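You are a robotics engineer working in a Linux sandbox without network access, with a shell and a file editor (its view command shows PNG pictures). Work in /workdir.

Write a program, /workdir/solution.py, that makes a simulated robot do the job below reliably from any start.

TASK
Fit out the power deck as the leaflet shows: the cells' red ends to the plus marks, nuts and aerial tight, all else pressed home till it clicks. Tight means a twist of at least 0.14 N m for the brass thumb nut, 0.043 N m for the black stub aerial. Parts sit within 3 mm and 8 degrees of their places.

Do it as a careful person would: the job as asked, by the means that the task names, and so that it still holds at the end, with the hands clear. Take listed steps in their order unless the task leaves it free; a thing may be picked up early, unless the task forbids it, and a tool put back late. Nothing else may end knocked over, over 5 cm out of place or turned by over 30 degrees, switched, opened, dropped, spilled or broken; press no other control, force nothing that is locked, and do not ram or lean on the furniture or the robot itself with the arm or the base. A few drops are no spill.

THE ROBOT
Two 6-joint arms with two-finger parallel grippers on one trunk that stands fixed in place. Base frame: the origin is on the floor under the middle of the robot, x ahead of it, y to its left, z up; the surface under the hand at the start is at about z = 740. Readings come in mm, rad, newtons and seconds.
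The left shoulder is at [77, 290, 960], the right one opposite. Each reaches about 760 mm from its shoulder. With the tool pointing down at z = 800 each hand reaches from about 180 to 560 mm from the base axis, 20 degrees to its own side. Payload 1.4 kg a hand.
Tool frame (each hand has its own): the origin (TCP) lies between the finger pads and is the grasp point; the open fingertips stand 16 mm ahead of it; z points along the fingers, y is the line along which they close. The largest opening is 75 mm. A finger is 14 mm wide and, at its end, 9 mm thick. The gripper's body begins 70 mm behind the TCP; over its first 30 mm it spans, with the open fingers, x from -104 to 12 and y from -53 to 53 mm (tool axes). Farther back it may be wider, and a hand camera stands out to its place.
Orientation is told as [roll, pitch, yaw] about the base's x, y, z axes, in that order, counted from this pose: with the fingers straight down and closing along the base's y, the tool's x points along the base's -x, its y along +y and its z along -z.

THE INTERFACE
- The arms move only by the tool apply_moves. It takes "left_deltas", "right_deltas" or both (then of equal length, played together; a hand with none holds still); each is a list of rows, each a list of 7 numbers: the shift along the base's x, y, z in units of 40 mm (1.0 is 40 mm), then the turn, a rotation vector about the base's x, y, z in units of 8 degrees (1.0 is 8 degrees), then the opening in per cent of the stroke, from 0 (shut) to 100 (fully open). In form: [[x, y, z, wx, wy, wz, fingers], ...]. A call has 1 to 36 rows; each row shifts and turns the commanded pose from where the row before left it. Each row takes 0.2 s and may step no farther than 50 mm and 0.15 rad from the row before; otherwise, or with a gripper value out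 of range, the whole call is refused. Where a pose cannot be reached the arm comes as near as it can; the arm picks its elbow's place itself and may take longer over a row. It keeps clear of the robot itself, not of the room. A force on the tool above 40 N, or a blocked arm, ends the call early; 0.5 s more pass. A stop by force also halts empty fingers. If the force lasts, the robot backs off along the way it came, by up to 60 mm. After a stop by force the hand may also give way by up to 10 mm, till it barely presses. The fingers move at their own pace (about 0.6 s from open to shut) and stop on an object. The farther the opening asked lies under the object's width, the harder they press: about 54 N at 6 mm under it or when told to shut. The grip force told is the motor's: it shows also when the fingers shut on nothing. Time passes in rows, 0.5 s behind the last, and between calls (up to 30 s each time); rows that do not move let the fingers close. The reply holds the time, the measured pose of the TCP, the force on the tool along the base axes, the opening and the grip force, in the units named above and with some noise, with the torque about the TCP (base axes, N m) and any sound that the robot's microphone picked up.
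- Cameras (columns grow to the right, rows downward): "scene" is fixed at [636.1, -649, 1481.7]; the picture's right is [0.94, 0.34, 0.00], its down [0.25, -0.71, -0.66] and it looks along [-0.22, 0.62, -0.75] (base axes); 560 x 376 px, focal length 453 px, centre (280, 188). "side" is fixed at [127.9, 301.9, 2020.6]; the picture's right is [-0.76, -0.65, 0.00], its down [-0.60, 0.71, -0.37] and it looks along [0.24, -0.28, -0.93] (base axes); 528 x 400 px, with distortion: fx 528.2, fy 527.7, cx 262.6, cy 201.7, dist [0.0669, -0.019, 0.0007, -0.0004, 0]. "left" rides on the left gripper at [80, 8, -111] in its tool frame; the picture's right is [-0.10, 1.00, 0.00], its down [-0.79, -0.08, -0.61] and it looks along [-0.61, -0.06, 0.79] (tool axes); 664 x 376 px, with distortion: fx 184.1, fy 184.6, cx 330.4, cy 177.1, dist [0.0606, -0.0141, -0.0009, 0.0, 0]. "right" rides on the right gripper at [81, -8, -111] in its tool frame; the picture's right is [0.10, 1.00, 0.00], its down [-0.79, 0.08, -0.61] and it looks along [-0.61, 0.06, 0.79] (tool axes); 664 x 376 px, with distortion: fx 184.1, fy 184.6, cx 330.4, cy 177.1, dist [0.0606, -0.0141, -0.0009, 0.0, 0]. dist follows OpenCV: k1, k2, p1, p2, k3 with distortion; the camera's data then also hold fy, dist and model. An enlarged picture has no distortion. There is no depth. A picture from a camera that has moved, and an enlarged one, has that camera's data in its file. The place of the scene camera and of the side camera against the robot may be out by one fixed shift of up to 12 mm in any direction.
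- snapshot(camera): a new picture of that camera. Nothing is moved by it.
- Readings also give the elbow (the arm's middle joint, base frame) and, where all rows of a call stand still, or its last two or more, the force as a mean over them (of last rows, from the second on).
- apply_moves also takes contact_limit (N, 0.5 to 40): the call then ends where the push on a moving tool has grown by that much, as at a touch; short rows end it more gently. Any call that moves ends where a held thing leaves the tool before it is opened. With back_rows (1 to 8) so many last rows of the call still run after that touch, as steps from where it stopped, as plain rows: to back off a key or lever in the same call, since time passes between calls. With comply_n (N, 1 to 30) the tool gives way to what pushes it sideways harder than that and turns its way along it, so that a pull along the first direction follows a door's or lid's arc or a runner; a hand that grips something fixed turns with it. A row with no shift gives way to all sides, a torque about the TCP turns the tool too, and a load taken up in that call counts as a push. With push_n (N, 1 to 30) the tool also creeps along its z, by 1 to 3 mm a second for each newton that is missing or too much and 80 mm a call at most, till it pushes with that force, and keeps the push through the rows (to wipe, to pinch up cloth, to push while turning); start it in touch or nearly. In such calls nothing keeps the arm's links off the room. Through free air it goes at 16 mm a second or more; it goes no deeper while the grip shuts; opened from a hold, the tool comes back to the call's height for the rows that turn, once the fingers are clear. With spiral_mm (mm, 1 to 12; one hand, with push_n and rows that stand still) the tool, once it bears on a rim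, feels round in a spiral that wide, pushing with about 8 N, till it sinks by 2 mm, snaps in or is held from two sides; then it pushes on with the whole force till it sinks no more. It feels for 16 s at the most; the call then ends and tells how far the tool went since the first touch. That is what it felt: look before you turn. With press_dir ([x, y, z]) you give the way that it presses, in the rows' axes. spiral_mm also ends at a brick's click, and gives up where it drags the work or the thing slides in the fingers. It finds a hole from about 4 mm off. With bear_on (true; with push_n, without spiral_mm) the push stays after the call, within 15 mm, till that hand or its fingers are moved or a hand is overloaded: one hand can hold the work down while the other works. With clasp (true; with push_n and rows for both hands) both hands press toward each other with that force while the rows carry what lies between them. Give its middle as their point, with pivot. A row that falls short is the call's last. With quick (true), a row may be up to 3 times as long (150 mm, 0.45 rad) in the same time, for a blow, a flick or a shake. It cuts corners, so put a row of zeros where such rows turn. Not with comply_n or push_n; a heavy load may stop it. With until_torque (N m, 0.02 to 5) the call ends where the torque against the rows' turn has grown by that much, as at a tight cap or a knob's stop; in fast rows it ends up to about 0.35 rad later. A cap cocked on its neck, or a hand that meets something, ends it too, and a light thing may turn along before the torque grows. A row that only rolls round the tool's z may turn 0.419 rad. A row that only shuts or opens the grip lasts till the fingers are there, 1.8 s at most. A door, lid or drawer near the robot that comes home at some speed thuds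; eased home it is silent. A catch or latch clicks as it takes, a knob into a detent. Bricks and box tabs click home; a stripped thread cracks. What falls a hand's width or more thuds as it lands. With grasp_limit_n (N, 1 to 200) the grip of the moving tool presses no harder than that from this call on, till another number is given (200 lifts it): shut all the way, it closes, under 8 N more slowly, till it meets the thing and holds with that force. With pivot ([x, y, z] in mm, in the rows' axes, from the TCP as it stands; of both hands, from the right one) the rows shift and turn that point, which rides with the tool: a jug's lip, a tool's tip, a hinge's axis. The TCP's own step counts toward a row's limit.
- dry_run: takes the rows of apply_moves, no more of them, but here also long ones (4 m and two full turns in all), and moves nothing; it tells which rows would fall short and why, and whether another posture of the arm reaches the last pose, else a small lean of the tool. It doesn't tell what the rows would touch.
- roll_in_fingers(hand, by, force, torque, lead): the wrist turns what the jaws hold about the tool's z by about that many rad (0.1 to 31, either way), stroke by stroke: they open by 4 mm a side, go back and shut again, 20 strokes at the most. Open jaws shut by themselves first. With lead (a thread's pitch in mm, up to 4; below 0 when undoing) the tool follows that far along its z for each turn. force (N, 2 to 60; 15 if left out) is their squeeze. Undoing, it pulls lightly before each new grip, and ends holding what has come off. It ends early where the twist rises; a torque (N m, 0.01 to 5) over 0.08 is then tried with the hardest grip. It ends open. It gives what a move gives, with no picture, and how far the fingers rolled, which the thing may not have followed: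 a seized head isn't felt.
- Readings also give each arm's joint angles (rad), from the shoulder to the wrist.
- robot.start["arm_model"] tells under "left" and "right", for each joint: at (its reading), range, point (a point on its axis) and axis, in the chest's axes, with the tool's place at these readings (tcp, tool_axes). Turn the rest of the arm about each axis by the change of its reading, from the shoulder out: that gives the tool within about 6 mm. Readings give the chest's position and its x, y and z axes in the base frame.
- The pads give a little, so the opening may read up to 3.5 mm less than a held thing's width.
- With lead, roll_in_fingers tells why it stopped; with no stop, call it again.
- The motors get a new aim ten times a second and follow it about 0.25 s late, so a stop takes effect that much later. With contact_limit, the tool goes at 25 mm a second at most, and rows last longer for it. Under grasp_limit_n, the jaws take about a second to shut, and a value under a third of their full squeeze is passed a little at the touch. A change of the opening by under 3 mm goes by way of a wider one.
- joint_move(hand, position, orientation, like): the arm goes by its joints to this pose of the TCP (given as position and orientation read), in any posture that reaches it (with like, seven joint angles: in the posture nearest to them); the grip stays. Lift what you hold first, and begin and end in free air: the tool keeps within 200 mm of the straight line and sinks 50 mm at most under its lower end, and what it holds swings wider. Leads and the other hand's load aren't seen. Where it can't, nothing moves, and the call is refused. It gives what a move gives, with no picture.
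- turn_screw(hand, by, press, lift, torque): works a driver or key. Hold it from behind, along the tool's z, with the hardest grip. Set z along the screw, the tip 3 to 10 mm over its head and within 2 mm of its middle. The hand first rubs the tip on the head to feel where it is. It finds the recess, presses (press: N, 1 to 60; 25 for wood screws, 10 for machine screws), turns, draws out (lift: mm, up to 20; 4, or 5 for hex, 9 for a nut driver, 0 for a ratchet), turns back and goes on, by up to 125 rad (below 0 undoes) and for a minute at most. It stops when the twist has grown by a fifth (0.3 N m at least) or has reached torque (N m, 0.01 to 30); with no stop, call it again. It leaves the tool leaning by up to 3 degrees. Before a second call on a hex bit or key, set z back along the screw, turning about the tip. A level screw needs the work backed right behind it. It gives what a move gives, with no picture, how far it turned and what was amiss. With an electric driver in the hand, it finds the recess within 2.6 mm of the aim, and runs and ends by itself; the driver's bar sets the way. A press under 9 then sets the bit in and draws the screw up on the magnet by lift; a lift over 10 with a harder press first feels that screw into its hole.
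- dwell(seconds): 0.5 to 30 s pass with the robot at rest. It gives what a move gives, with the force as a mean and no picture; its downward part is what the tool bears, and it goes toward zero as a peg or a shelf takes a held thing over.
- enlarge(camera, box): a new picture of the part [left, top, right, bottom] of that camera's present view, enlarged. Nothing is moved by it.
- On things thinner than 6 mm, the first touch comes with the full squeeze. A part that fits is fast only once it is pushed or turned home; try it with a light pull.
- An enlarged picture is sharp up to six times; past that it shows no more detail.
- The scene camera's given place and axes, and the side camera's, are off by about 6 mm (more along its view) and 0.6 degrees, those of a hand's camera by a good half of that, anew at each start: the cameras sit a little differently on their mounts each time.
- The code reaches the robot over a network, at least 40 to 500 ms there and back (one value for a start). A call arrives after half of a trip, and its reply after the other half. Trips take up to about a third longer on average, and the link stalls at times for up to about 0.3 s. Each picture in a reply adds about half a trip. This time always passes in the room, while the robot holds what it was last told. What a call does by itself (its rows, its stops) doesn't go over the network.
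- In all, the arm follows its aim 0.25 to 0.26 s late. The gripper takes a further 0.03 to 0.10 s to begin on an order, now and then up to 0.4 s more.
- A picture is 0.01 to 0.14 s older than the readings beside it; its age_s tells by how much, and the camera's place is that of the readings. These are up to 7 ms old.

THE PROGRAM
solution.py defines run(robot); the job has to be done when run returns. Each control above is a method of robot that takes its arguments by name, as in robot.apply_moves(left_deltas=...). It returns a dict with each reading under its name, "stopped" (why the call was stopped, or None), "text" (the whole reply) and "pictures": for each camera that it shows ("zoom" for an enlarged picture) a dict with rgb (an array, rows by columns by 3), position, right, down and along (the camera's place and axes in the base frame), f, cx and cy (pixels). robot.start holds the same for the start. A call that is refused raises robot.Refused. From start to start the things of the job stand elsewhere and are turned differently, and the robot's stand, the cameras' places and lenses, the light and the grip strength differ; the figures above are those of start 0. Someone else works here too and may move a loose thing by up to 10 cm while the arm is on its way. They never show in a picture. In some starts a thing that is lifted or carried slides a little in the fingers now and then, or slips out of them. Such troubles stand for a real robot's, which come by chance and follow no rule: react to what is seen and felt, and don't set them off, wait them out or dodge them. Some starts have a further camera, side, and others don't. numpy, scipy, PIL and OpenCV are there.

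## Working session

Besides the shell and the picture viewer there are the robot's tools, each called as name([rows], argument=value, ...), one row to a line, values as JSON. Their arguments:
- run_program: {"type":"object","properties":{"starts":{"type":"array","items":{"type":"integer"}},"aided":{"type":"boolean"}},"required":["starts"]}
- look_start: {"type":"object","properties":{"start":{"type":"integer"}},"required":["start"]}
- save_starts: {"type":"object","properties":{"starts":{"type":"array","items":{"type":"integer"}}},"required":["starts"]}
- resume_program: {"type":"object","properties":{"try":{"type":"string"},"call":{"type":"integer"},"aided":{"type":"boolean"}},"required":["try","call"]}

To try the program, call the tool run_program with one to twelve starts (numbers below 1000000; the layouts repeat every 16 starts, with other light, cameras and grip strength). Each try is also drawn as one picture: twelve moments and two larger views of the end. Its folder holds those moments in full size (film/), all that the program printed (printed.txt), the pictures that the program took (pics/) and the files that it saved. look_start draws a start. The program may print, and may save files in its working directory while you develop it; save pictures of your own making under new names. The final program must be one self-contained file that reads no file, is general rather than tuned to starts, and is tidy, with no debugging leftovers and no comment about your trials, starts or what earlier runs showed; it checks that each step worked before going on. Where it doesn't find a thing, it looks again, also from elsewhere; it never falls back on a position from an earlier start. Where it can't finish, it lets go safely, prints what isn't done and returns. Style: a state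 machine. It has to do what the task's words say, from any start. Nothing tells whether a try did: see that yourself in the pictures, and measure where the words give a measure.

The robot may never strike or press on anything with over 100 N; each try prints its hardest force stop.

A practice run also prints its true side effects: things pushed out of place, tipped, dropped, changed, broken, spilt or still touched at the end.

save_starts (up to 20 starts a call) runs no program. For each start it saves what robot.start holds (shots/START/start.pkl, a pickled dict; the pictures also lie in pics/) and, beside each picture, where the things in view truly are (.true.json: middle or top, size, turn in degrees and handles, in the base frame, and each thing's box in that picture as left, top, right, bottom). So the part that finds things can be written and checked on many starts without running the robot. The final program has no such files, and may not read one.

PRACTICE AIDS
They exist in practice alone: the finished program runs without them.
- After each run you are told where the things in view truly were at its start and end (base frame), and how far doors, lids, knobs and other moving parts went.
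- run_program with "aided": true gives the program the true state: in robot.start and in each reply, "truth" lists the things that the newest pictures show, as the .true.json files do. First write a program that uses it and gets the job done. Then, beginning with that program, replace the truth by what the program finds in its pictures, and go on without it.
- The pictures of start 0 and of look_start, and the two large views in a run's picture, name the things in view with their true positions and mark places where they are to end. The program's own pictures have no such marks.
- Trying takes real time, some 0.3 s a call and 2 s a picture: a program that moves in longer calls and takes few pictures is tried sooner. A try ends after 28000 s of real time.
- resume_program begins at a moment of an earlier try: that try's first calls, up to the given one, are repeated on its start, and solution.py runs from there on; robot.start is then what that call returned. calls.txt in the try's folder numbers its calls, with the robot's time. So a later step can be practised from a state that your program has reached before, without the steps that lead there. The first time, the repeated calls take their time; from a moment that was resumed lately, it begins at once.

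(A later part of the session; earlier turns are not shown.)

```bash
cd /workdir; sed -n 400,800p src/k_job.py
```

```text
        if move.stroke:
            return self.pivot
        if move.seat is None:
            self.travel(hand, self.tool_for([0, 0, 18]))
            return self.put_down
        part.misses, part.probe, part.clicks_before = [], np.zeros(2), self.ear.clicks
        self.travel(hand, self.tool_for(self.bench.beside(move.seat) + [0, 0, part.kind.entry + 14]))
        return self.gauge if part.kind.thread else self.align

    def replan(self):
        """Decide anew what to do with the part in the hand, as it now lies between the fingers."""
        hand, load, part = self.move.hand, self.move.hand.held, self.part
        planner = self.planner(Thing(load.kind, hand.tool @ load.pose), -1.8)
        pick = Move(0.0, hand, Grasp(inv(load.pose), inv(load.pose), load.width, round(load.width + 7), load.tilt, 0.0))
        part.tries += 0.5
        load.replans += 1
        move = Move(math.inf)
        if load.replans <= MOST_REPLANS and part.tries < MOST_TRIES and not self.failure:
            move = planner.carrying_on(pick)
        move = move if move.hand else planner.riddance(pick)
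        if not move.hand:
            return self.set_down
        log('replan', 'tilt', move.grasp.tilt / DEG, 'cost', move.cost, move.seat and move.seat.pose[:3, 3], bool(move.stroke))  # dev
        self.move = move
        return self.carry

    def pivot(self):
        """Stand a fuse up between the fingers: hold it lightly and push its blades against a wall."""
        hand, load, stroke = self.move.hand, self.move.hand.held, self.move.stroke
        out, along = stroke.wall[:3, :2].T
        self.travel(hand, shifted(stroke.tools[0], 5 * out + [0, 0, 12]))
        self.measure_held(2)
        if self.has_slid():
            return self.replan
        before = inv(load.pose)
        stroke = Stroke(stroke.wall, stroke.lean, before)
        log('pivot', 'wall', apply(inv(self.bench.deck), stroke.wall[:3, 3]), 'lean', stroke.lean / DEG, 'slant', slant_of(before) / DEG, 'by', stroke.angle / DEG, 'hinge', hinge(before), apply(load.pose, hinge(before)))  # dev
        hand.settle(shifted(stroke.tools[0], 2 * out), within=0.8)
        hand.grip(0, squeeze=PIVOT_GRIP)
        arc = np.array([tool[:3, 3] for tool in stroke.tools])
        for _ in range(24):
            here = hand.tool[:3, 3]
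            short = (here - arc[-1]) @ out
            rise = np.interp(1.2 - here @ out, -arc @ out, arc[:, 2]) - here[2]
            log('   stroke', 'short', short, 'rise', rise, 'F', hand.force @ stroke.wall[:3, :3], 'lag', hand.lag[:3] @ stroke.wall[:3, :3], hand.gap, hand.squeeze)  # dev
            if short < -0.5 or hand.lag[:3] @ out < -20:
                break
            hand.shift(-out * min(2, short + 1.5) + 0.4 * along * ((arc[0] - here) @ along) + [0, 0, 0.8 * rise])
        done = np.interp(-here @ out, -arc @ out, np.linspace(0, stroke.angle, len(arc)))
        hand.line(shifted(hand.tool, 5 * out + [0, 0, 2]))
        hand.grip(0)
        self.measure_held(1.5, guesses=[inv(pivoted(before, done + more * DEG)) for more in range(-14, 9, 4)])
        log('   now slant', slant_of(inv(load.pose)) / DEG, 'tip', load.pose[:3, 3], 'tilt', math.acos((hand.tool @ load.pose)[2, 2]) / DEG)  # dev
        return self.replan

    def put_down(self):
        """Put the part on the table, to take it up again in a better grip."""
        hand = self.move.hand
        self.measure_held(2)
        hand.line(self.tool_for([0, 0, 6]))
        return self.set_down

    def set_down(self):
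        """Lower the part till it touches something, and let it go."""
        hand = self.move.hand
        thing = Thing(hand.held.kind, hand.tool @ hand.held.pose)
        hand.advance(shifted(hand.tool, [0, 0, TABLE_Z - 5 - thing.kind.lowest(thing.pose)]))
        thing.pose = hand.tool @ hand.held.pose
        log('down', thing.kind.lowest(thing.pose) - TABLE_Z)  # dev
        self.let_go(thing, 2)
        self.bench.things.append(thing)
        self.widen_search(thing.kind)
        self.part.puts.append(self.move.rank)
        return self.choose

    # ----- states that fit a part -----

    def gauge(self):
        """Touch down beside the stud, to learn how far the part stands out of the fingers."""
        hand, part = self.move.hand, self.part
        beside = self.bench.beside(self.move.seat)
        self.measure_held(2, 8 * DOWN)
        if self.has_slid():
            return self.replan
        hand.settle(self.tool_for(beside + [0, 0, part.kind.entry + 3]), within=1.0)
        hand.advance(self.tool_for(beside + 7 * DOWN), step=2.5)
        hand.bear(4.5)
        self.measure_held(1, 5 * DOWN)
        if hand.force[2] > 2.5 and abs(self.offset()[2]) < 5.5:
            self.gauge_at(0)
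        hand.line(self.tool_for(beside + [0, 0, part.kind.entry + 5]))
        if hand.held.gauged:
            hand.settle(self.tool_for([0, 0, part.kind.entry + 5]), within=1.0)
        return self.align

    def align(self):
        """Bring the part squarely over its seat, by what the camera shows of both."""
        hand, kind = self.move.hand, self.part.kind
        above = [*self.part.probe, kind.entry + 5]
        for doubt in (2, 1, 1):
            self.measure_held(doubt, 8 * DOWN)
            if self.has_slid() or (kind.thread and not hand.held.gauged):
                return self.replan
            miss = self.offset() - [*above, 0, 0, 0]
            log('align', miss / [1, 1, 1, DEG, DEG, DEG], self.part.probe)  # dev
            if norm(miss[:2]) < 1.0 and abs(miss[2]) < 3 and norm(miss[3:]) < min(2 * DEG, 0.6 / kind.radius):
                break
            hand.settle(self.tool_for(above), within=0.8)
        return self.insert

    def insert(self):
        """Lower the part into its guides."""
        hand, kind, pops = self.move.hand, self.part.kind, self.ear.pops
        if kind.thread:
            hand.grip(0, squeeze=kind.thread.starting_grip)
        hand.advance(self.tool_for([*self.part.probe, -2]), step=2.5)
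        if kind.thread:
            hand.bear(4.5)
        else:
            for force, below in ((8, math.inf), (16, (kind.entry - 1) * kind.clicks)):
                if kind.caught < self.offset()[2] < below and not self.clicked:
                    hand.press(force)
        log('  at', self.offset()[:3] @ self.bench.deck[:3, :3], self.offset()[3:] @ self.bench.deck[:3, :3] / DEG, 'F', hand.force, 'lag', hand.lag[:3])  # dev
        if self.offset()[2] > kind.caught and not (self.ear.pops > pops if kind.thread else self.clicked):
            return self.feel
        self.part.placed = True
        hand.shift(-0.7 * hand.lag[:3] * [1, 1, 0])
        return self.start_thread if kind.thread else self.press

    def feel(self):
        """The part seems to have landed on the rim of its guides: note where, lift it, and choose where to try next."""
        move, hand, part, kind = self.move, self.move.hand, self.part, self.part.kind
        self.measure_held(1, 5 * DOWN)
        if abs(self.offset()[2] - kind.entry) < 2 and not hand.held.gauged:
            self.gauge_at(kind.entry)
        part.misses.append(self.offset()[:2])
        touch = hand.tool
        if not self.comes_free(move.goal[:3, 3]):
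            part.placed = True
            return self.start_thread if kind.thread else self.press
        if self.offset()[2] < kind.entry + 2.5:
            hand.shift([0, 0, kind.entry + 5 - self.offset()[2]])
        if len(part.misses) > 7:
            part.tries += 2
            part.mishaps.append((hand, touch))
            hand.held.replans = MOST_REPLANS
            return self.replan
        part.probe = next_probe(part.misses, move.goal[:3, 3] - hand.camera[:3, 3])
        hand.settle(self.tool_for([*part.probe, kind.entry + 5]), within=0.8)
        return self.align

    def press(self):
        """Push the part home, still holding it."""
        hand = self.move.hand
        if self.part.kind.clicks and (not self.clicked or self.offset()[2] > 3):
            hand.press(20)
        if hand.force[2] < 5:
            hand.bear(7)
        log('  pressed', self.clicked, self.offset()[2], hand.force)  # dev
        return self.release

    def release(self):
        self.let_go(Thing(self.part.kind, self.move.goal), 2 * bool(self.part.kind.thread))
        return self.inspect

    def inspect(self):
        """Look at the part on its seat, and go on by what shows."""
        bench, move, part, kind = self.bench, self.move, self.part, self.part.kind
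        view = bench.view(move.hand, apply(move.goal, kind.middle), 75 + 1.2 * kind.radius, deck_hides=False)
        covariance = np.linalg.inv(spread(np.eye(4), [0.5, 0.5, 2], 2))
        match = max((Match(view, Thing(kind, shifted(move.goal, [0, 0, rise]), covariance),
                           [(bench.assembly, inv(view.camera) @ bench.deck, -0.3)], search=True)
                     for rise in (0, 4)), key=lambda match: match.agreement)
        offset = difference(move.goal, match.thing.pose)
        log('  result', kind.name, match.agreement, offset[:3] @ bench.deck[:3, :3], offset[3:] / DEG, self.clicked or part.tight)  # dev
        there = match.agreement > 0.3 and norm(offset[:2]) < 2.5 and -3.5 < offset[2] < kind.entry + 3
        part.rise, tilt = offset[2] * there, norm(offset[3:5]) * there
        if kind.thread:
            home = part.tight and part.rise < (7 if move.seat.on else 3)
        elif not kind.clicks:
            home = there and part.rise < 2 and tilt < 1.5 * DEG
        elif part.felt_rise is None:
            home = self.clicked and part.rise < 1.8 and tilt < 4 * DEG and not part.misses
        else:
            home = abs(part.felt_rise) < 3.3 and (self.clicked or (there and (part.stood_pull or part.in_review)))
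        if home:
            return self.seated
        is_host = any(seat.on is move.seat for seat in bench.fitted)
        if not (there or is_host or (kind.clicks and self.clicked)):
            return self.lost
        part.pushes += 1
        if kind.thread:
            return self.screw if part.pushes < 5 else self.give_up(f'the {kind.name} would not tighten')
        if part.pushes < 3:
            return self.push_home
        if is_host or part.stood_pull:
            return self.seated
        self.thing, part.placed = match.thing, False
        bench.things.append(self.thing)
        return self.plan

    def push_home(self):
        """Press on top of the part with the shut fingers, and feel how high it then stands."""
        move, part = self.move, self.part
        planner = self.planner(Thing(part.kind, move.goal), -1.0)
        top = apply(move.goal, part.kind.button) + [0, 0, part.rise]
        leans = [np.eye(3), *[turn(angle) for turn in (rot_x, rot_y) for angle in (-0.2, 0.2)]]
        tools = [pose(top, rot_z(yaw_of(move.goal) + yaw * DEG) @ lean @ TOOL_DOWN) @ pose([0, 0, -16])
                 for yaw in range(0, 360, 15) for lean in leans]
        costs = [(planner.cost(hand, shifted(tool, 2 * DOWN), 0) + min(5, planner.cost(hand, tool, 8))
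                  + 30 * (1 + tool[2, 2]) + apart(tool, hand.tool) / 300, hand, tool) for hand in self.able_hands for tool in tools]
        cost, hand, tool = min(costs, key=lambda option: option[0])
        if cost == math.inf:
            return self.inspect
        log('  push pose', cost, planner.obstacles.clearance(gripper(0), tool)[0], tool[:3, 1])  # dev
        move.hand, hand.opening, clicks, pops = hand, 0, self.ear.clicks, self.ear.pops
        part.mishaps.append((hand, tool))
        self.travel(hand, shifted(tool, [0, 0, 12]))
        self.bench.view(hand, top, 110)
        hand.grip(0)
        hand.settle(shifted(tool, [0, 0, 4]), within=1.0)
        if hand.advance(shifted(tool, 8 * DOWN)):
            if self.ear.clicks == clicks:
                hand.press(23)
            hand.press(9)
        part.felt_rise = part.rise + hand.tool[2, 3] - tool[2, 3]
        log('  pushed', self.clicked, part.felt_rise, hand.force)  # dev
        hand.line(shifted(hand.tool, [0, 0, 14]))
        hand.grip(next((gap for gap in (34, 20, 8) if planner.obstacles.clearance(gripper(gap), hand.tool)[0] > 2), 0))
        if self.ear.pops > pops:
            part.in_review = part.stood_pull = False
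        return self.inspect

    def turning(self, hand, tool):
        """Poses of the tool round the seat's axis, counterclockwise, as far to both sides as the hand has room to go."""
        obstacles, shape = self.bench.obstacles(), gripper(round(self.part.kind.thread.width + 7))
        sides = []
        for sign in (-1, 1):
            tools = (turned_about(self.move.goal[:3, 3], rot_z(sign * 0.14 * k)) @ tool for k in range(sign > 0, 24))
            sides.append(list(itertools.takewhile(
                lambda other: hand.model.margin(other) > 0.08 and obstacles.clearance(shape, shifted(other, 2 * DOWN))[0] > 0.3, tools)))
        return sides[0][::-1] + sides[1]

    def start_thread(self):
        """Give the part its first turn while bearing on it, so that it stays on its stud."""
        hand = self.move.hand
        start = shifted(hand.tool, [*-self.offset()[:2], -1.5])
        tools = self.turning(hand, start)
        here = min(range(len(tools)), key=lambda k: apart(tools[k], start), default=0)
        log('  span', len(tools), here)  # dev
        hand.follow([hand.joints(tool) for tool in tools[here::-1]])
        log('  first', self.offset()[:3], hand.force, hand.torque)  # dev
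        return self.release

    def screw(self):
        """Run the part down its thread, stroke by stroke, till it resists."""
        move, kind = self.move, self.part.kind
        grips = [pose(move.goal[:3, 3] + [0, 0, kind.thread.height + 16], rot_z(yaw) @ TOOL_DOWN) for yaw in (0, 0.8, -0.8)]
        tools, hand = max(((self.turning(hand, grip), hand) for hand in self.able_hands for grip in grips),
                          key=lambda option: min(len(option[0]), 22) + 3 * (option[1] is move.hand))
        if len(tools) < 4:
            return self.give_up(f'there is no room to turn the {kind.name}')
        move.hand, hand.opening = hand, kind.thread.width + 7
        first = min(range(len(tools)), key=lambda k: abs(k - len(tools) / 2))
        self.travel(hand, shifted(tools[first], [0, 0, max(14, kind.top - kind.thread.height + 12)]))
        self.bench.view(hand, move.goal[:3, 3], 110)
        hand.settle(tools[first], within=1.0)
        twists = []
        for stroke in range(math.ceil(55 / (0.14 * len(tools)))):
            if not self.wind_back(tools[1 if stroke else first:], STROKE_GRIP):
                break
            hand.follow([hand.joints(shifted(tool, 2 * DOWN)) for tool in tools[-2::-1]])
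            twists.append(hand.twist)
            idle = min(np.median(twists), 0.08)
            log('  stroke', stroke, len(tools), 'twist %.3f' % hand.twist, 'T', hand.torque, 'F', hand.force, hand.lag[:3], hand.gap)  # dev
            rolled_off = hand.gap < kind.thread.width - 4 or norm(hand.lag[:2]) > 4
            if rolled_off or hand.torque[2] > 0.14 or hand.twist > idle + 0.1:
                self.part.twist = self.tighten(tools, idle)
                if self.part.tight:
                    break
        return self.release

    def wind_back(self, tools, squeeze):
        """Open the fingers, turn them back and grip anew. Tells whether the part is between them."""
        hand, width = self.move.hand, self.part.kind.thread.width
        hand.grip(width + 7)
        hand.follow([hand.joints(tool) for tool in tools])
        hand.grip(0, squeeze=squeeze)
        return abs(hand.gap - width) < 4

    def tighten(self, tools, idle):
        """Grip the part hard and turn it on in small steps. Tells what twist it took."""
        hand, thread, twists = self.move.hand, self.part.kind.thread, [0.0, 0.0]
        self.wind_back(tools[1:], thread.final_grip)
        for tool in tools[-2::-1]:
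            hand.follow([hand.joints(shifted(tool, DOWN))])
            twists.append((hand.twist - idle + hand.torque[2] - 0.04) / 2)
            log('  tighten', 'twist %.3f' % hand.twist, twists[-1], 'T', hand.torque, 'F', hand.force)  # dev
            if min(twists[-2:]) > 1.7 * thread.tight + 0.045:
                break
        return sorted(twists)[-2]

    def seated(self):
        """Note the part as fitted. After a pop that no click has made good, its neighbours need another look."""
        bench, move, ear = self.bench, self.move, self.ear
        bench.set_fitted(move.seat, move.goal)
        outcome = f'tight at {self.part.twist:.2f} N m' if self.part.tight else 'clicked home' if self.clicked else 'in place'
        print(f'{move.seat.kind.name}: {outcome}')
        if move.seat.kind in (BOARD, NUT):
            bench.measure_board(move.hand)
        if ear.popped_at is not None:
            self.suspects = sorted((seat for seat in bench.fitted if seat.kind.clicks and not (seat is move.seat and self.clicked)),
                                   key=lambda seat: norm((bench.goal(seat)[:3, 3] - ear.popped_at)[:2]))
        if self.clicks_owed <= 0 or not self.suspects or self.reviews == MOST_REVIEWS:
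            self.suspects = []
            ear.pops -= self.clicks_owed
        self.part = ear.popped_at = None
        return self.review if self.suspects else self.choose

    def review(self):
        """Press a part that may have come loose once more."""
        seat = self.suspects.pop(0)
        self.reviews += 1
        self.part = Progress([seat], self.ear.clicks)
        self.part.placed, self.part.in_review, self.part.pushes = True, True, 1
        self.move = Move(0.0, self.move.hand, goal=self.bench.deck @ self.bench.fitted[seat], seat=seat)
        self.bench.set_fitted(seat, None)
        log('review', seat.kind.name)  # dev
        return self.push_home

    # ----- states for when something has gone wrong, and the end -----

    def lost(self):
        """Search for a part that has left the hand or its seat, outward from the hand."""
        part = self.part
        part.placed = part.in_review = part.stood_pull = False
        part.felt_rise, part.twist, part.tries = None, 0.0, part.tries + 1
        self.widen_search(part.kind)
        self.focus, self.sought = np.r_[self.move.hand.tool[:2, 3], TABLE_Z], {part.kind: self.bench.loose_count(part.kind)}
        self.bench.seen[:], self.move = False, None
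        return self.survey

    def recover(self, trouble):
        """Get clear after a stop or a slip, and take the work up again from how things now are."""
        self.troubles += 1
        print(f'trouble: {trouble}')
        log('TROUBLE', repr(trouble))  # dev
        if self.troubles > MOST_TROUBLES:
            return self.give_up(str(trouble)) if self.troubles < MOST_TROUBLES + 5 else None
        if self.failure and not self.bench:
            return None
        if self.part is None or self.move is None:
            return self.find_deck if self.bench is None else self.calibrate if self.sought is None else self.survey
        hand, load = self.move.hand, self.move.hand.held
        if self.part.placed:
            return self.release
        self.part.mishaps.append((hand, hand.tool))
        if not load and hand.opening < hand.gap - 1:
            hand.grip(hand.gap + 7)
        raised = lifted(hand, hand.tool, 25, 0)
        if hand.model.margin(raised) > 0:
            hand.line(raised)
        if load:
            hand.grip(0)
            load.gauged = False
            self.measure_held(4)
            return self.replan
        return self.lost if isinstance(trouble, Slip) else self.choose

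    def give_up(self, why):
        """Note why the job cannot be finished; the next state lets go of what is held."""
        self.failure = self.failure or why
        hand = self.move and self.move.hand
        return self.finish if not (hand and hand.held) else self.release if self.part.placed else self.replan

    def finish(self):
        """Take the hands clear of the work."""
        for hand in self.hands if self.bench else ():
            hand.swing(*route(hand, self.bench.obstacles(), hand.home))


def run(robot):
    job = Job(robot)
    state = job.find_deck
    while state:
        try:
            state = state()
        except (Trouble, robot.Refused, ArithmeticError, ValueError) as trouble:
            state = functools.partial(job.recover, trouble)
    if job.empty_seats:
        print(f'Stopped: {job.failure}. Not fitted:', ', '.join(seat.kind.name for seat in job.empty_seats))
    else:
        print('The power deck is fitted out.')
```

```bash
cd /workdir; cat src/j_plan.py
```

```text
# ---------------------------------------------------------------------------
# Planning: which hand takes a part, and how; and where it is put down on the way, if it must be
# ---------------------------------------------------------------------------

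RELEASE_PLAY = 2.5
STANDOFF = pose([0, 0, -34])
SLANTS = np.radians([(3.75 * k, lean) for k in range(-48, 48) for lean in ((0,) if k % 2 else (0, -8, 8, -15, 15))
                     if k % 2 == 0 or 8 < abs(k) < 16])


class Grasp:
    """The tool's pose in a part's frame as the fingers close, and once the part has settled between them.

    A `rough` one will hold the part, but there is no telling just how.
    """

    def __init__(self, tool, held, width, opening, tilt, cost, rough=False):
        self.tool, self.held, self.width, self.opening = tool, held, width, opening
        self.tilt, self.cost, self.rough = tilt, cost, rough

    def fits(self, gap, strictly):
        """Whether the fingers, shut to this gap, can have hold of the part as meant. Their pads give a little."""
        if self.rough:
            return 3 < gap < self.opening - 3
        is_square = np.allclose(self.tool, self.held)
        return (-2.7 if strictly else -4.5) < gap - self.width < (0.2 if strictly and is_square else 2.5)


def place_pads(kind, pinch, turn, opening, up):
    """Where the tool, turned so, best lies on a pinch, and the cost of that."""
    axis, middle, size = pinch
    grid = np.insert(np.mgrid[-3:4, -3:4].reshape(2, -1).T / 7, axis, 0, axis=1) * size
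    half = np.eye(3)[axis] * size / 2 * (kind is not CELL)
    faces = np.array([grid + half, grid - half]) @ turn
    xs, zs = np.arange(-9, 9.1, 1.5), np.arange(2, 20, 0.5)
    offsets = np.stack(np.meshgrid(xs, 0, zs, indexing='ij'), -1).reshape(-1, 3)
    covered = (np.abs(faces[..., 0] + xs[:, None, None, None]) < 7) & (faces[..., 2] + zs[:, None, None] < 16)
    covered = covered.reshape(-1, *faces.shape[:2])
    face = size.prod() / size[axis]
    share = np.minimum(1, covered.mean(2).min(1) * face / min(face, 120))
    off_middle = np.linalg.norm(covered.sum(1) @ grid[:, :2] / np.maximum(covered.sum((1, 2)), 1)[:, None], axis=1)
    places = middle - offsets @ turn.T
    tips = np.vstack([solid.rings.reshape(-1, 3) for solid in gripper(opening).solids[:4]]) @ turn.T
    spare = places @ up + (tips @ up).min() - kind.lowest(pose(turn=np.array([up] * 3)))
    if turn[2, 2] < 0:
        spare = np.minimum(spare, places[:, 2] + tips[:16, 2].min() - kind.floor)
    costs = 3 * (1 - share) ** 2 + 0.03 * off_middle ** 2 + 0.15 * np.maximum(0, 2.5 - spare) + 0.002 * (offsets[:, 0] ** 2 + 16 - offsets[:, 2])
    costs[(spare < 0.7) | (share < 0.15)] = np.inf
    return places[costs.argmin()], costs.min()


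@functools.lru_cache(None)
def grasps(kind, up):
    """The ways to grip a part whose own axes have `up` pointing away from the table."""
    up, found = unit(up), []
    for rank, pinch in enumerate(kind.pinches):
        axis, middle, size = pinch
        for sign, (tilt, lean) in itertools.product((1, -1), SLANTS):
            closing = sign * np.eye(3)[axis]
            square = rot(closing * tilt) @ np.c_[np.cross(closing, [0, 0, -1]), closing, [0, 0, -1]]
            turn = square @ rot_x(lean)
            if turn[:, 2] @ up > -0.5 or abs(turn[:, 1] @ up) > 0.4 or (lean and not kind.fold):
                continue
            for play, penalty in ((5.5, 0), (3, 0.5)):
                opening = round(size[axis] * math.cos(lean) + size[2] * abs(math.sin(lean)) + 2 * play)
                place, cost = place_pads(kind, pinch, turn, opening, up)
                tool = pose(place, turn)
                if cost < math.inf and gripper(opening).distance(apply(inv(tool), kind.shape.cloud[::2])).min() > 0.2:
                    held = pose(middle + square @ turn.T @ (place - middle), square)
                    cost += penalty + 0.2 * rank + (lean / ((14 if kind is CELL else 8) * DEG)) ** 2
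                    found.append(Grasp(tool, held, size[axis], opening, abs(tilt), cost))
    return sorted(found, key=lambda grasp: grasp.cost)


def grasps_at(kind, where):
    """Every (grasp, pose of the part) for a part that lies so; a round part may be thought of as turned."""
    poses = [where @ symmetry for symmetry in kind.symmetries[:12]] if not kind.fold else [where]
    return [(grasp, other) for other in poses for grasp in grasps(kind, tuple(np.round(other[2, :3] * 25).astype(int)))]


def rough_grasps_at(kind, where):
    """The same for grips that only serve to shift the part: at any heading, and anywhere along it."""
    points, found = apply(where, kind.shape.cloud), []
    foot, top = points[:, 2].min(), points[:, 2].max()
    offsets = [offset for offset in range(-36, 37, 12) if abs(offset) < kind.radius - 10]
    for yaw, tilt, offset in itertools.product(np.radians(range(0, 360, 15)), np.radians([0, 15, -15, 30, -30, 45]), offsets):
        turn = rot_z(yaw) @ rot_y(-tilt) @ TOOL_DOWN
        tool = pose(apply(where, kind.middle) + rot_z(yaw) @ [offset, 0, 0] - 13 * turn[:, 2], turn)
        tool[2, 3] += foot + max(1.2, 0.2 * (top - foot)) - apply(tool, gripper(20).corners)[:, 2].min()
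        x, y, z = apply(inv(tool), points).T
        y = y[(np.abs(x) < 7) & (z < 16)]
        if len(y) < 8 or not 5 < np.ptp(y) < 60:
            continue
        tool, skew = inv(where) @ tool @ pose([0, (y.min() + y.max()) / 2, 0]), math.acos(min(1, np.abs(turn[:, 1] @ where[:3, :3]).max()))
        for play, penalty in ((5.5, 0), (3, 0.5)):
            opening = round(np.ptp(y) + 2 * play)
            if gripper(opening).distance(apply(inv(tool), kind.shape.cloud[::2])).min() > 0.2:
                cost = 1.5 + penalty + (tilt / (40 * DEG)) ** 2 + (skew / (35 * DEG)) ** 2 + (offset / 30) ** 2
                found.append((Grasp(tool, tool, np.ptp(y), opening, abs(tilt), cost, rough=True), where))
    return found


def table_cost(tool, opening, table=TABLE_Z):
    """How awkward a pose of the tool is on account of the table alone."""
    corners = gripper(opening).corners
    heights = apply(tool, corners)[:, 2] - table
    body = heights[corners[:, 2] < -20].min()
    return 2 * max(0, 1 - body / 15) ** 2 if body > 3 and heights.min() > -3 else math.inf


@functools.lru_cache(4096)
def releasing(kind, posture, grasp):
    """The cost and the pose of letting a part go so that it ends in a posture. It may lean, if it will fall that way."""
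    rest = min((posture.rest @ symmetry for symmetry in kind.symmetries), key=lambda rest: (rest @ grasp.held)[2, 2])
    axis = unit(np.cross((rest @ grasp.held)[:3, 2], DOWN) + 1e-9)
    points = (kind.shape.corners - kind.centre_of_mass) @ rest[:3, :3].T
    depth = -points[:, 2].min()
    tipping = math.atan2((points[points[:, 2] < 0.7 - depth] @ np.cross(DOWN, axis)).max(), depth)
    options = []
    for lean in np.linspace(0, max(0, tipping - 12 * DEG), 4):
        where = pose(turn=rot(axis * lean)) @ rest
        where[2, 3] -= kind.lowest(where)
        drop = max(0, 0.5 - apply(where @ grasp.held, gripper(round(grasp.width)).corners)[:, 2].min())
        where[2, 3] += drop
        tool = where @ grasp.held
        cost = (lean / (30 * DEG)) ** 2 + (drop / 2.5) ** 2 + 3 * (1 + tool[2, 2]) + table_cost(tool, grasp.opening, 0)
        options.append((cost if drop < 7 else math.inf, where))
    return min(options, key=lambda option: option[0])


def hinge(tool):
    """The point of a fuse about which it turns between the pads, for this pose of the tool in its frame."""
    face = np.array([(x, 0, z) for x in np.linspace(-2.5, 2.5, 6) for z in np.linspace(7.9, 19.4, 12)])
    x, _, z = apply(inv(tool), face).T
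    return np.average(face, axis=0, weights=((np.abs(x) < 7) & (z < 16)) + 1e-3) + [0, 0, 1]


def slant_of(tool):
    """By how much the fingers lean across a fuse: positive where they point to its +x."""
    return math.atan2(tool[0, 2], -tool[2, 2])


def pivoted(tool, by):
    """The tool's pose in a fuse's frame once that has turned so far toward the fingers' line."""
    return turned_about(hinge(tool), rot_y(by * np.sign(slant_of(tool)))) @ tool


class Stroke:
    """A push of a fuse's blades against a wall. It leans by `lean` as they touch, and swings about their tips."""

    def __init__(self, wall, lean, tool):
        self.wall, self.lean = wall, lean
        self.angle = min(abs(slant_of(tool)), lean)
        facing = wall @ pose(turn=rot_z(0 if slant_of(tool) > 0 else math.pi))
        self.tools = [facing @ pose(turn=rot_y((lean - by) * np.sign(slant_of(tool)))) @ pivoted(tool, by)
                      for by in np.linspace(0, self.angle, 7)]
        self.after = pivoted(tool, self.angle)


class Move:
    """One hand takes a part, thought of as lying at `start`, and brings it to `goal`: a seat or a place on the table.

    A fuse may need a `stroke` on the way. On the table, the part is to end in the posture with the number `rank`.
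    """

    def __init__(self, cost, hand=None, grasp=None, start=None, goal=None, seat=None, stroke=None, rank=None):
        self.cost, self.hand, self.grasp, self.start = cost, hand, grasp, start
        self.goal, self.seat, self.stroke, self.rank = goal, seat, stroke, rank


class Planner:
    """Weighs the ways to bring a thing to one of some seats.

    `mishaps` are (hand, tool pose) that did not work out, and `puts` the ranks of the postures that the part has been
    put down in so far. The fingers keep `least_room` mm from what is known.
    """

    STAGING = 3.0

    def __init__(self, bench, hands, thing, seats, mishaps, puts, least_room):
        self.bench, self.hands, self.thing, self.kind, self.seats = bench, hands, thing, thing.kind, seats
        self.mishaps, self.puts, self.least_room = mishaps, puts, least_room
        self.obstacles, self.known_costs = bench.obstacles(without=thing), {}

    def cost(self, hand, tool, opening, shut=None):
        """How awkward it is to have the tool at this pose, and to close it to `shut` there."""
        key = hand, opening, np.round(tool * 50).astype(int).tobytes()
        if key not in self.known_costs:
            self.known_costs[key] = math.inf
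            cost = table_cost(tool, opening)
            margin = min(hand.model.margin(tool), 0.3) if cost < math.inf else -1
            if margin > 0.04 and hand.model.margin(shifted(tool, [0, 0, 35])) > 0.02:
                known, unknown = self.obstacles.clearance(gripper(opening), tool, 12)
                if shut and known < 6:
                    known = min(known, self.obstacles.clearance(gripper(round(shut)), tool, 12)[0])
                if known > self.least_room:
                    cost += 2 * max(0, 1 - margin / 0.25) ** 2 + 3 * max(0, 1 - known / 4) ** 2 + 3 * (1 - unknown / 12) ** 2
                    cost += sum(2.5 * math.exp(-apart(tool, other) / 40) for whose, other in self.mishaps if whose is hand)
                    self.known_costs[key] = cost
        return self.known_costs[key]

    def stroke(self, hand, tool):
        """The cost of standing up a fuse that is held so, and the best stroke to begin with."""
        best = math.inf, None
        for lean in np.radians([25, 15, 35, 45]):
            model = Stroke(np.eye(4), lean, tool)
            extra = 1 + (lean / (55 * DEG)) ** 2 + 1.5 * (slant_of(model.after) / (14 * DEG)) ** 2
            for wall in WALLS:
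                cost, wall = extra + 0.3 * (wall[2, 3] + 3), self.bench.deck @ wall
                for tool_there in model.tools[::3]:
                    cost += 0.5 * self.cost(hand, wall @ tool_there, 18) if cost < best[0] else 0
                if cost < best[0] and hand.model.margin(shifted(wall @ model.tools[-1], -12 * wall[:3, 0])) > 0.02:
                    best = cost, Stroke(wall, lean, tool)
        return best

    def entering(self, hand, held, width):
        """The best move that seats a part held so."""
        tilt, opening, best = math.acos(np.clip(-held[2, 2], -1, 1)), round(width + 2 * RELEASE_PLAY), Move(math.inf)
        if tilt < (25 if self.kind in FUSES else 60 if self.kind.fold else 7) * DEG:
            for seat, symmetry in itertools.product(self.seats, self.kind.symmetries):
                goal = self.bench.goal(seat) @ symmetry
                cost = (tilt / (25 * DEG)) ** 2 + self.cost(hand, goal @ held, opening) + self.strain(hand, goal @ held, seat)
                if cost < best.cost:
                    best = Move(cost, goal=goal, seat=seat)
        return best

    def seating(self, hand, grasp):
        """The best move that seats a part held so, with a stroke on the way if that is better."""
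        best = self.entering(hand, grasp.held, grasp.width)
        if self.kind in FUSES and 8 * DEG < grasp.tilt < 95 * DEG:
            upright = self.entering(hand, pivoted(grasp.held, abs(slant_of(grasp.held))), grasp.width)
            if upright.cost + 1 < best.cost:
                cost, upright.stroke = self.stroke(hand, grasp.held)
                upright.cost += cost
                best = min(best, upright, key=lambda move: move.cost)
        return best

    def strain(self, hand, tool, seat):
        """A part that is screwed on wants the wrist near the middle of its range, and room to turn it."""
        if not self.kind.thread:
            return 0.0
        if min(hand.model.margin(shifted(tool, by)) for by in (0, self.bench.beside(seat) + [0, 0, 30])) < 0.02:
            return math.inf
        cramped = sum(hand.model.margin(tool @ pose(turn=rot_z(roll))) < 0.1 for roll in (-1.5, -0.8, 0.8, 1.5))
        return 0.3 * hand.model.joints(tool, np.zeros(6))[5] ** 2 + 0.6 * cramped

    def picks(self, ways=grasps_at):
        """Every way to take up the part, cheapest first. The camera should have the part in sight on the way."""
        moves = [Move(grasp.cost + self.cost(hand, start @ grasp.tool, grasp.opening, grasp.width), hand, grasp, start)
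                 for grasp, start in ways(self.kind, self.thing.pose) for hand in self.hands]
        moves = [move for move in moves if move.cost < math.inf]
        for move in moves:
            camera = move.start @ move.grasp.tool @ STANDOFF @ move.hand.model.mount
            move.cost += 4 * self.bench.hidden_share(self.thing, camera[:3, 3]) ** 2
        return sorted(moves, key=lambda move: move.cost)

    def direct(self, picks):
        """The best move that takes the part straight to a seat."""
        best = Move(math.inf)
        for pick in picks:
            if pick.cost >= best.cost:
                break
            end = self.seating(pick.hand, pick.grasp)
            if pick.cost + end.cost < best.cost:
                best = Move(pick.cost + end.cost, pick.hand, pick.grasp, pick.start, end.goal, end.seat, end.stroke)
        return best

    def free_spots(self):
        """Poses on the mat, spread round the deck, where there is room to put the part down; and how cramped each is."""
        bench = self.bench
        mat = ndimage.binary_closing(bench.mat, iterations=4)
        taken = (bench.ceiling > 0) | (~mat & (mat.sum() > 1500))
        cells = np.round(apply(inv(bench.deck), self.obstacles.known)[:, :2] / bench.STEP).astype(int) + bench.MIDDLE
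        taken[tuple(np.clip(cells, 0, np.array(taken.shape) - 1).T)] = True
        room = ndimage.distance_transform_edt(~ndimage.binary_closing(ndimage.binary_opening(taken, np.ones((2, 2))))) * bench.STEP
        room -= norm(np.ptp(apply(self.thing.pose, self.kind.shape.corners), axis=0)[:2]) / 2
        worth = np.minimum(room, 40) - 0.08 * np.linalg.norm(bench.places - bench.deck[:3, 3], axis=2)
        worth[(room < 6) | (bench.places[..., 0] < 230)] = -np.inf
        spots = []
        while len(spots) < 14 and worth.max() > -np.inf:
            best = np.unravel_index(worth.argmax(), worth.shape)
            spots.append((bench.places[best], max(0, 1 - room[best] / 25)))
            worth[np.linalg.norm(bench.places - bench.places[best], axis=2) < 55] = -np.inf
        return [(pose(spot, rot_z(k * math.pi / 6)), cramped) for spot, cramped in spots for k in range(12)]

    def putting(self, pick, goal):
        """How awkward it is to let go of the part at this pose."""
        return self.cost(pick.hand, goal @ pick.grasp.held, round(pick.grasp.width + 2 * RELEASE_PLAY) + 2)

    def finishing(self):
        """The least cost of seating the part once it lies in its proper posture."""
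        best = math.inf
        for (grasp, _), hand in itertools.product(grasps_at(self.kind, self.kind.at_rest.rest), self.hands):
            if grasp.cost < best:
                best = min(best, grasp.cost + self.seating(hand, grasp).cost)
        return best

    def onward(self, hand, grasp, posture):
        """The cost from a grip on a part that lay so: of seating it or, roughly, of turning it further first."""
        kind = self.kind
        turns = [self.STAGING + releasing(kind, other, grasp)[0] + 3.5 + self.finishing + 7 * kind.turns_left(other)
                 for other in kind.postures if kind.turns_left(other) < kind.turns_left(posture) - 0.2]
        return min([self.seating(hand, grasp).cost, *turns])

    def staged(self, picks, rank, best):
        """The first move of the best plan that puts the part down in a posture and grips it anew, if that beats `best`."""
        posture, firsts = self.kind.postures[rank], {}
        base = self.STAGING + len(self.puts) + 2.5 * self.puts.count(rank)
        for pick in (pick for pick in picks if base + pick.cost < best.cost):
            firsts.setdefault((pick.hand, np.round(pick.grasp.held[:3, :3], 2).tobytes()), pick)
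        firsts = [(base + pick.cost + cost, pick, where) for pick in firsts.values()
                  for cost, where in [releasing(self.kind, posture, pick.grasp)]]
        firsts = sorted((first for first in firsts if first[0] < best.cost), key=lambda first: first[0])[:60]
        onward = functools.cache(lambda hand, grasp: grasp.cost + self.onward(hand, grasp, posture))
        seconds = [(onward(hand, grasp), hand, grasp, start)
                   for grasp, start in grasps_at(self.kind, posture.rest) if firsts and grasp.cost < 3.5 for hand in self.hands]
        seconds = sorted((second for second in seconds if second[0] < math.inf), key=lambda second: second[0])[:60]
        for place, cramped in self.free_spots if seconds else ():
            then = math.inf
            for cost, hand, grasp, start in seconds:
                if cost >= then or firsts[0][0] + cramped + cost >= best.cost:
                    break
                then = min(then, cost + self.cost(hand, place @ start @ grasp.tool, grasp.opening))
            for cost, pick, where in firsts:
                if cost + cramped + then >= best.cost:
                    break
                cost += cramped + then + self.putting(pick, place @ where)
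                if cost < best.cost:
                    best = Move(cost, pick.hand, pick.grasp, pick.start, place @ where, rank=rank)
        return best

    def by_table(self, picks, best):
        """The same for any posture that is no worse than the present one."""
        kind = self.kind
        for rank in np.argsort([kind.turns_left(posture) for posture in kind.postures]):
            if kind.turns_left(kind.postures[rank]) < kind.turns_left(self.thing.posture) + 0.2:
                best = self.staged(picks, rank, best)
        return best

    def fetching(self):
        """The first move of the best plan for a part that lies loose. If all are awkward, rough grips count too."""
        picks = self.picks()
        best = self.by_table(picks, self.direct(picks))
        return self.by_table(self.picks(rough_grasps_at), best) if best.cost > 7 + len(self.puts) else best

    def carrying_on(self, pick):
        """The best move for a part that is in the hand already: to a seat, unless a new grip is much better."""
        best = self.direct([pick])
        best.cost -= self.STAGING
        return self.staged([pick], 0, best)

    def riddance(self, pick):
        """A move that only puts the part down somewhere free, as near to one of its postures as can be."""
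        kind, best = self.kind, Move(math.inf)
        hanging = kind.posture(TOOL_DOWN @ pick.grasp.held[:3, :3].T)
        for rank, posture in enumerate([*kind.postures, hanging]):
            effort, where = releasing(kind, posture, pick.grasp)
            effort += 10 if posture is hanging else 3 * kind.turns_left(posture)
            for place, cramped in self.free_spots:
                cost = effort + cramped + (self.putting(pick, place @ where) if effort + cramped < best.cost else 0)
                if cost < best.cost:
                    best = Move(cost, pick.hand, pick.grasp, pick.start, place @ where, rank=rank)
        return best
```

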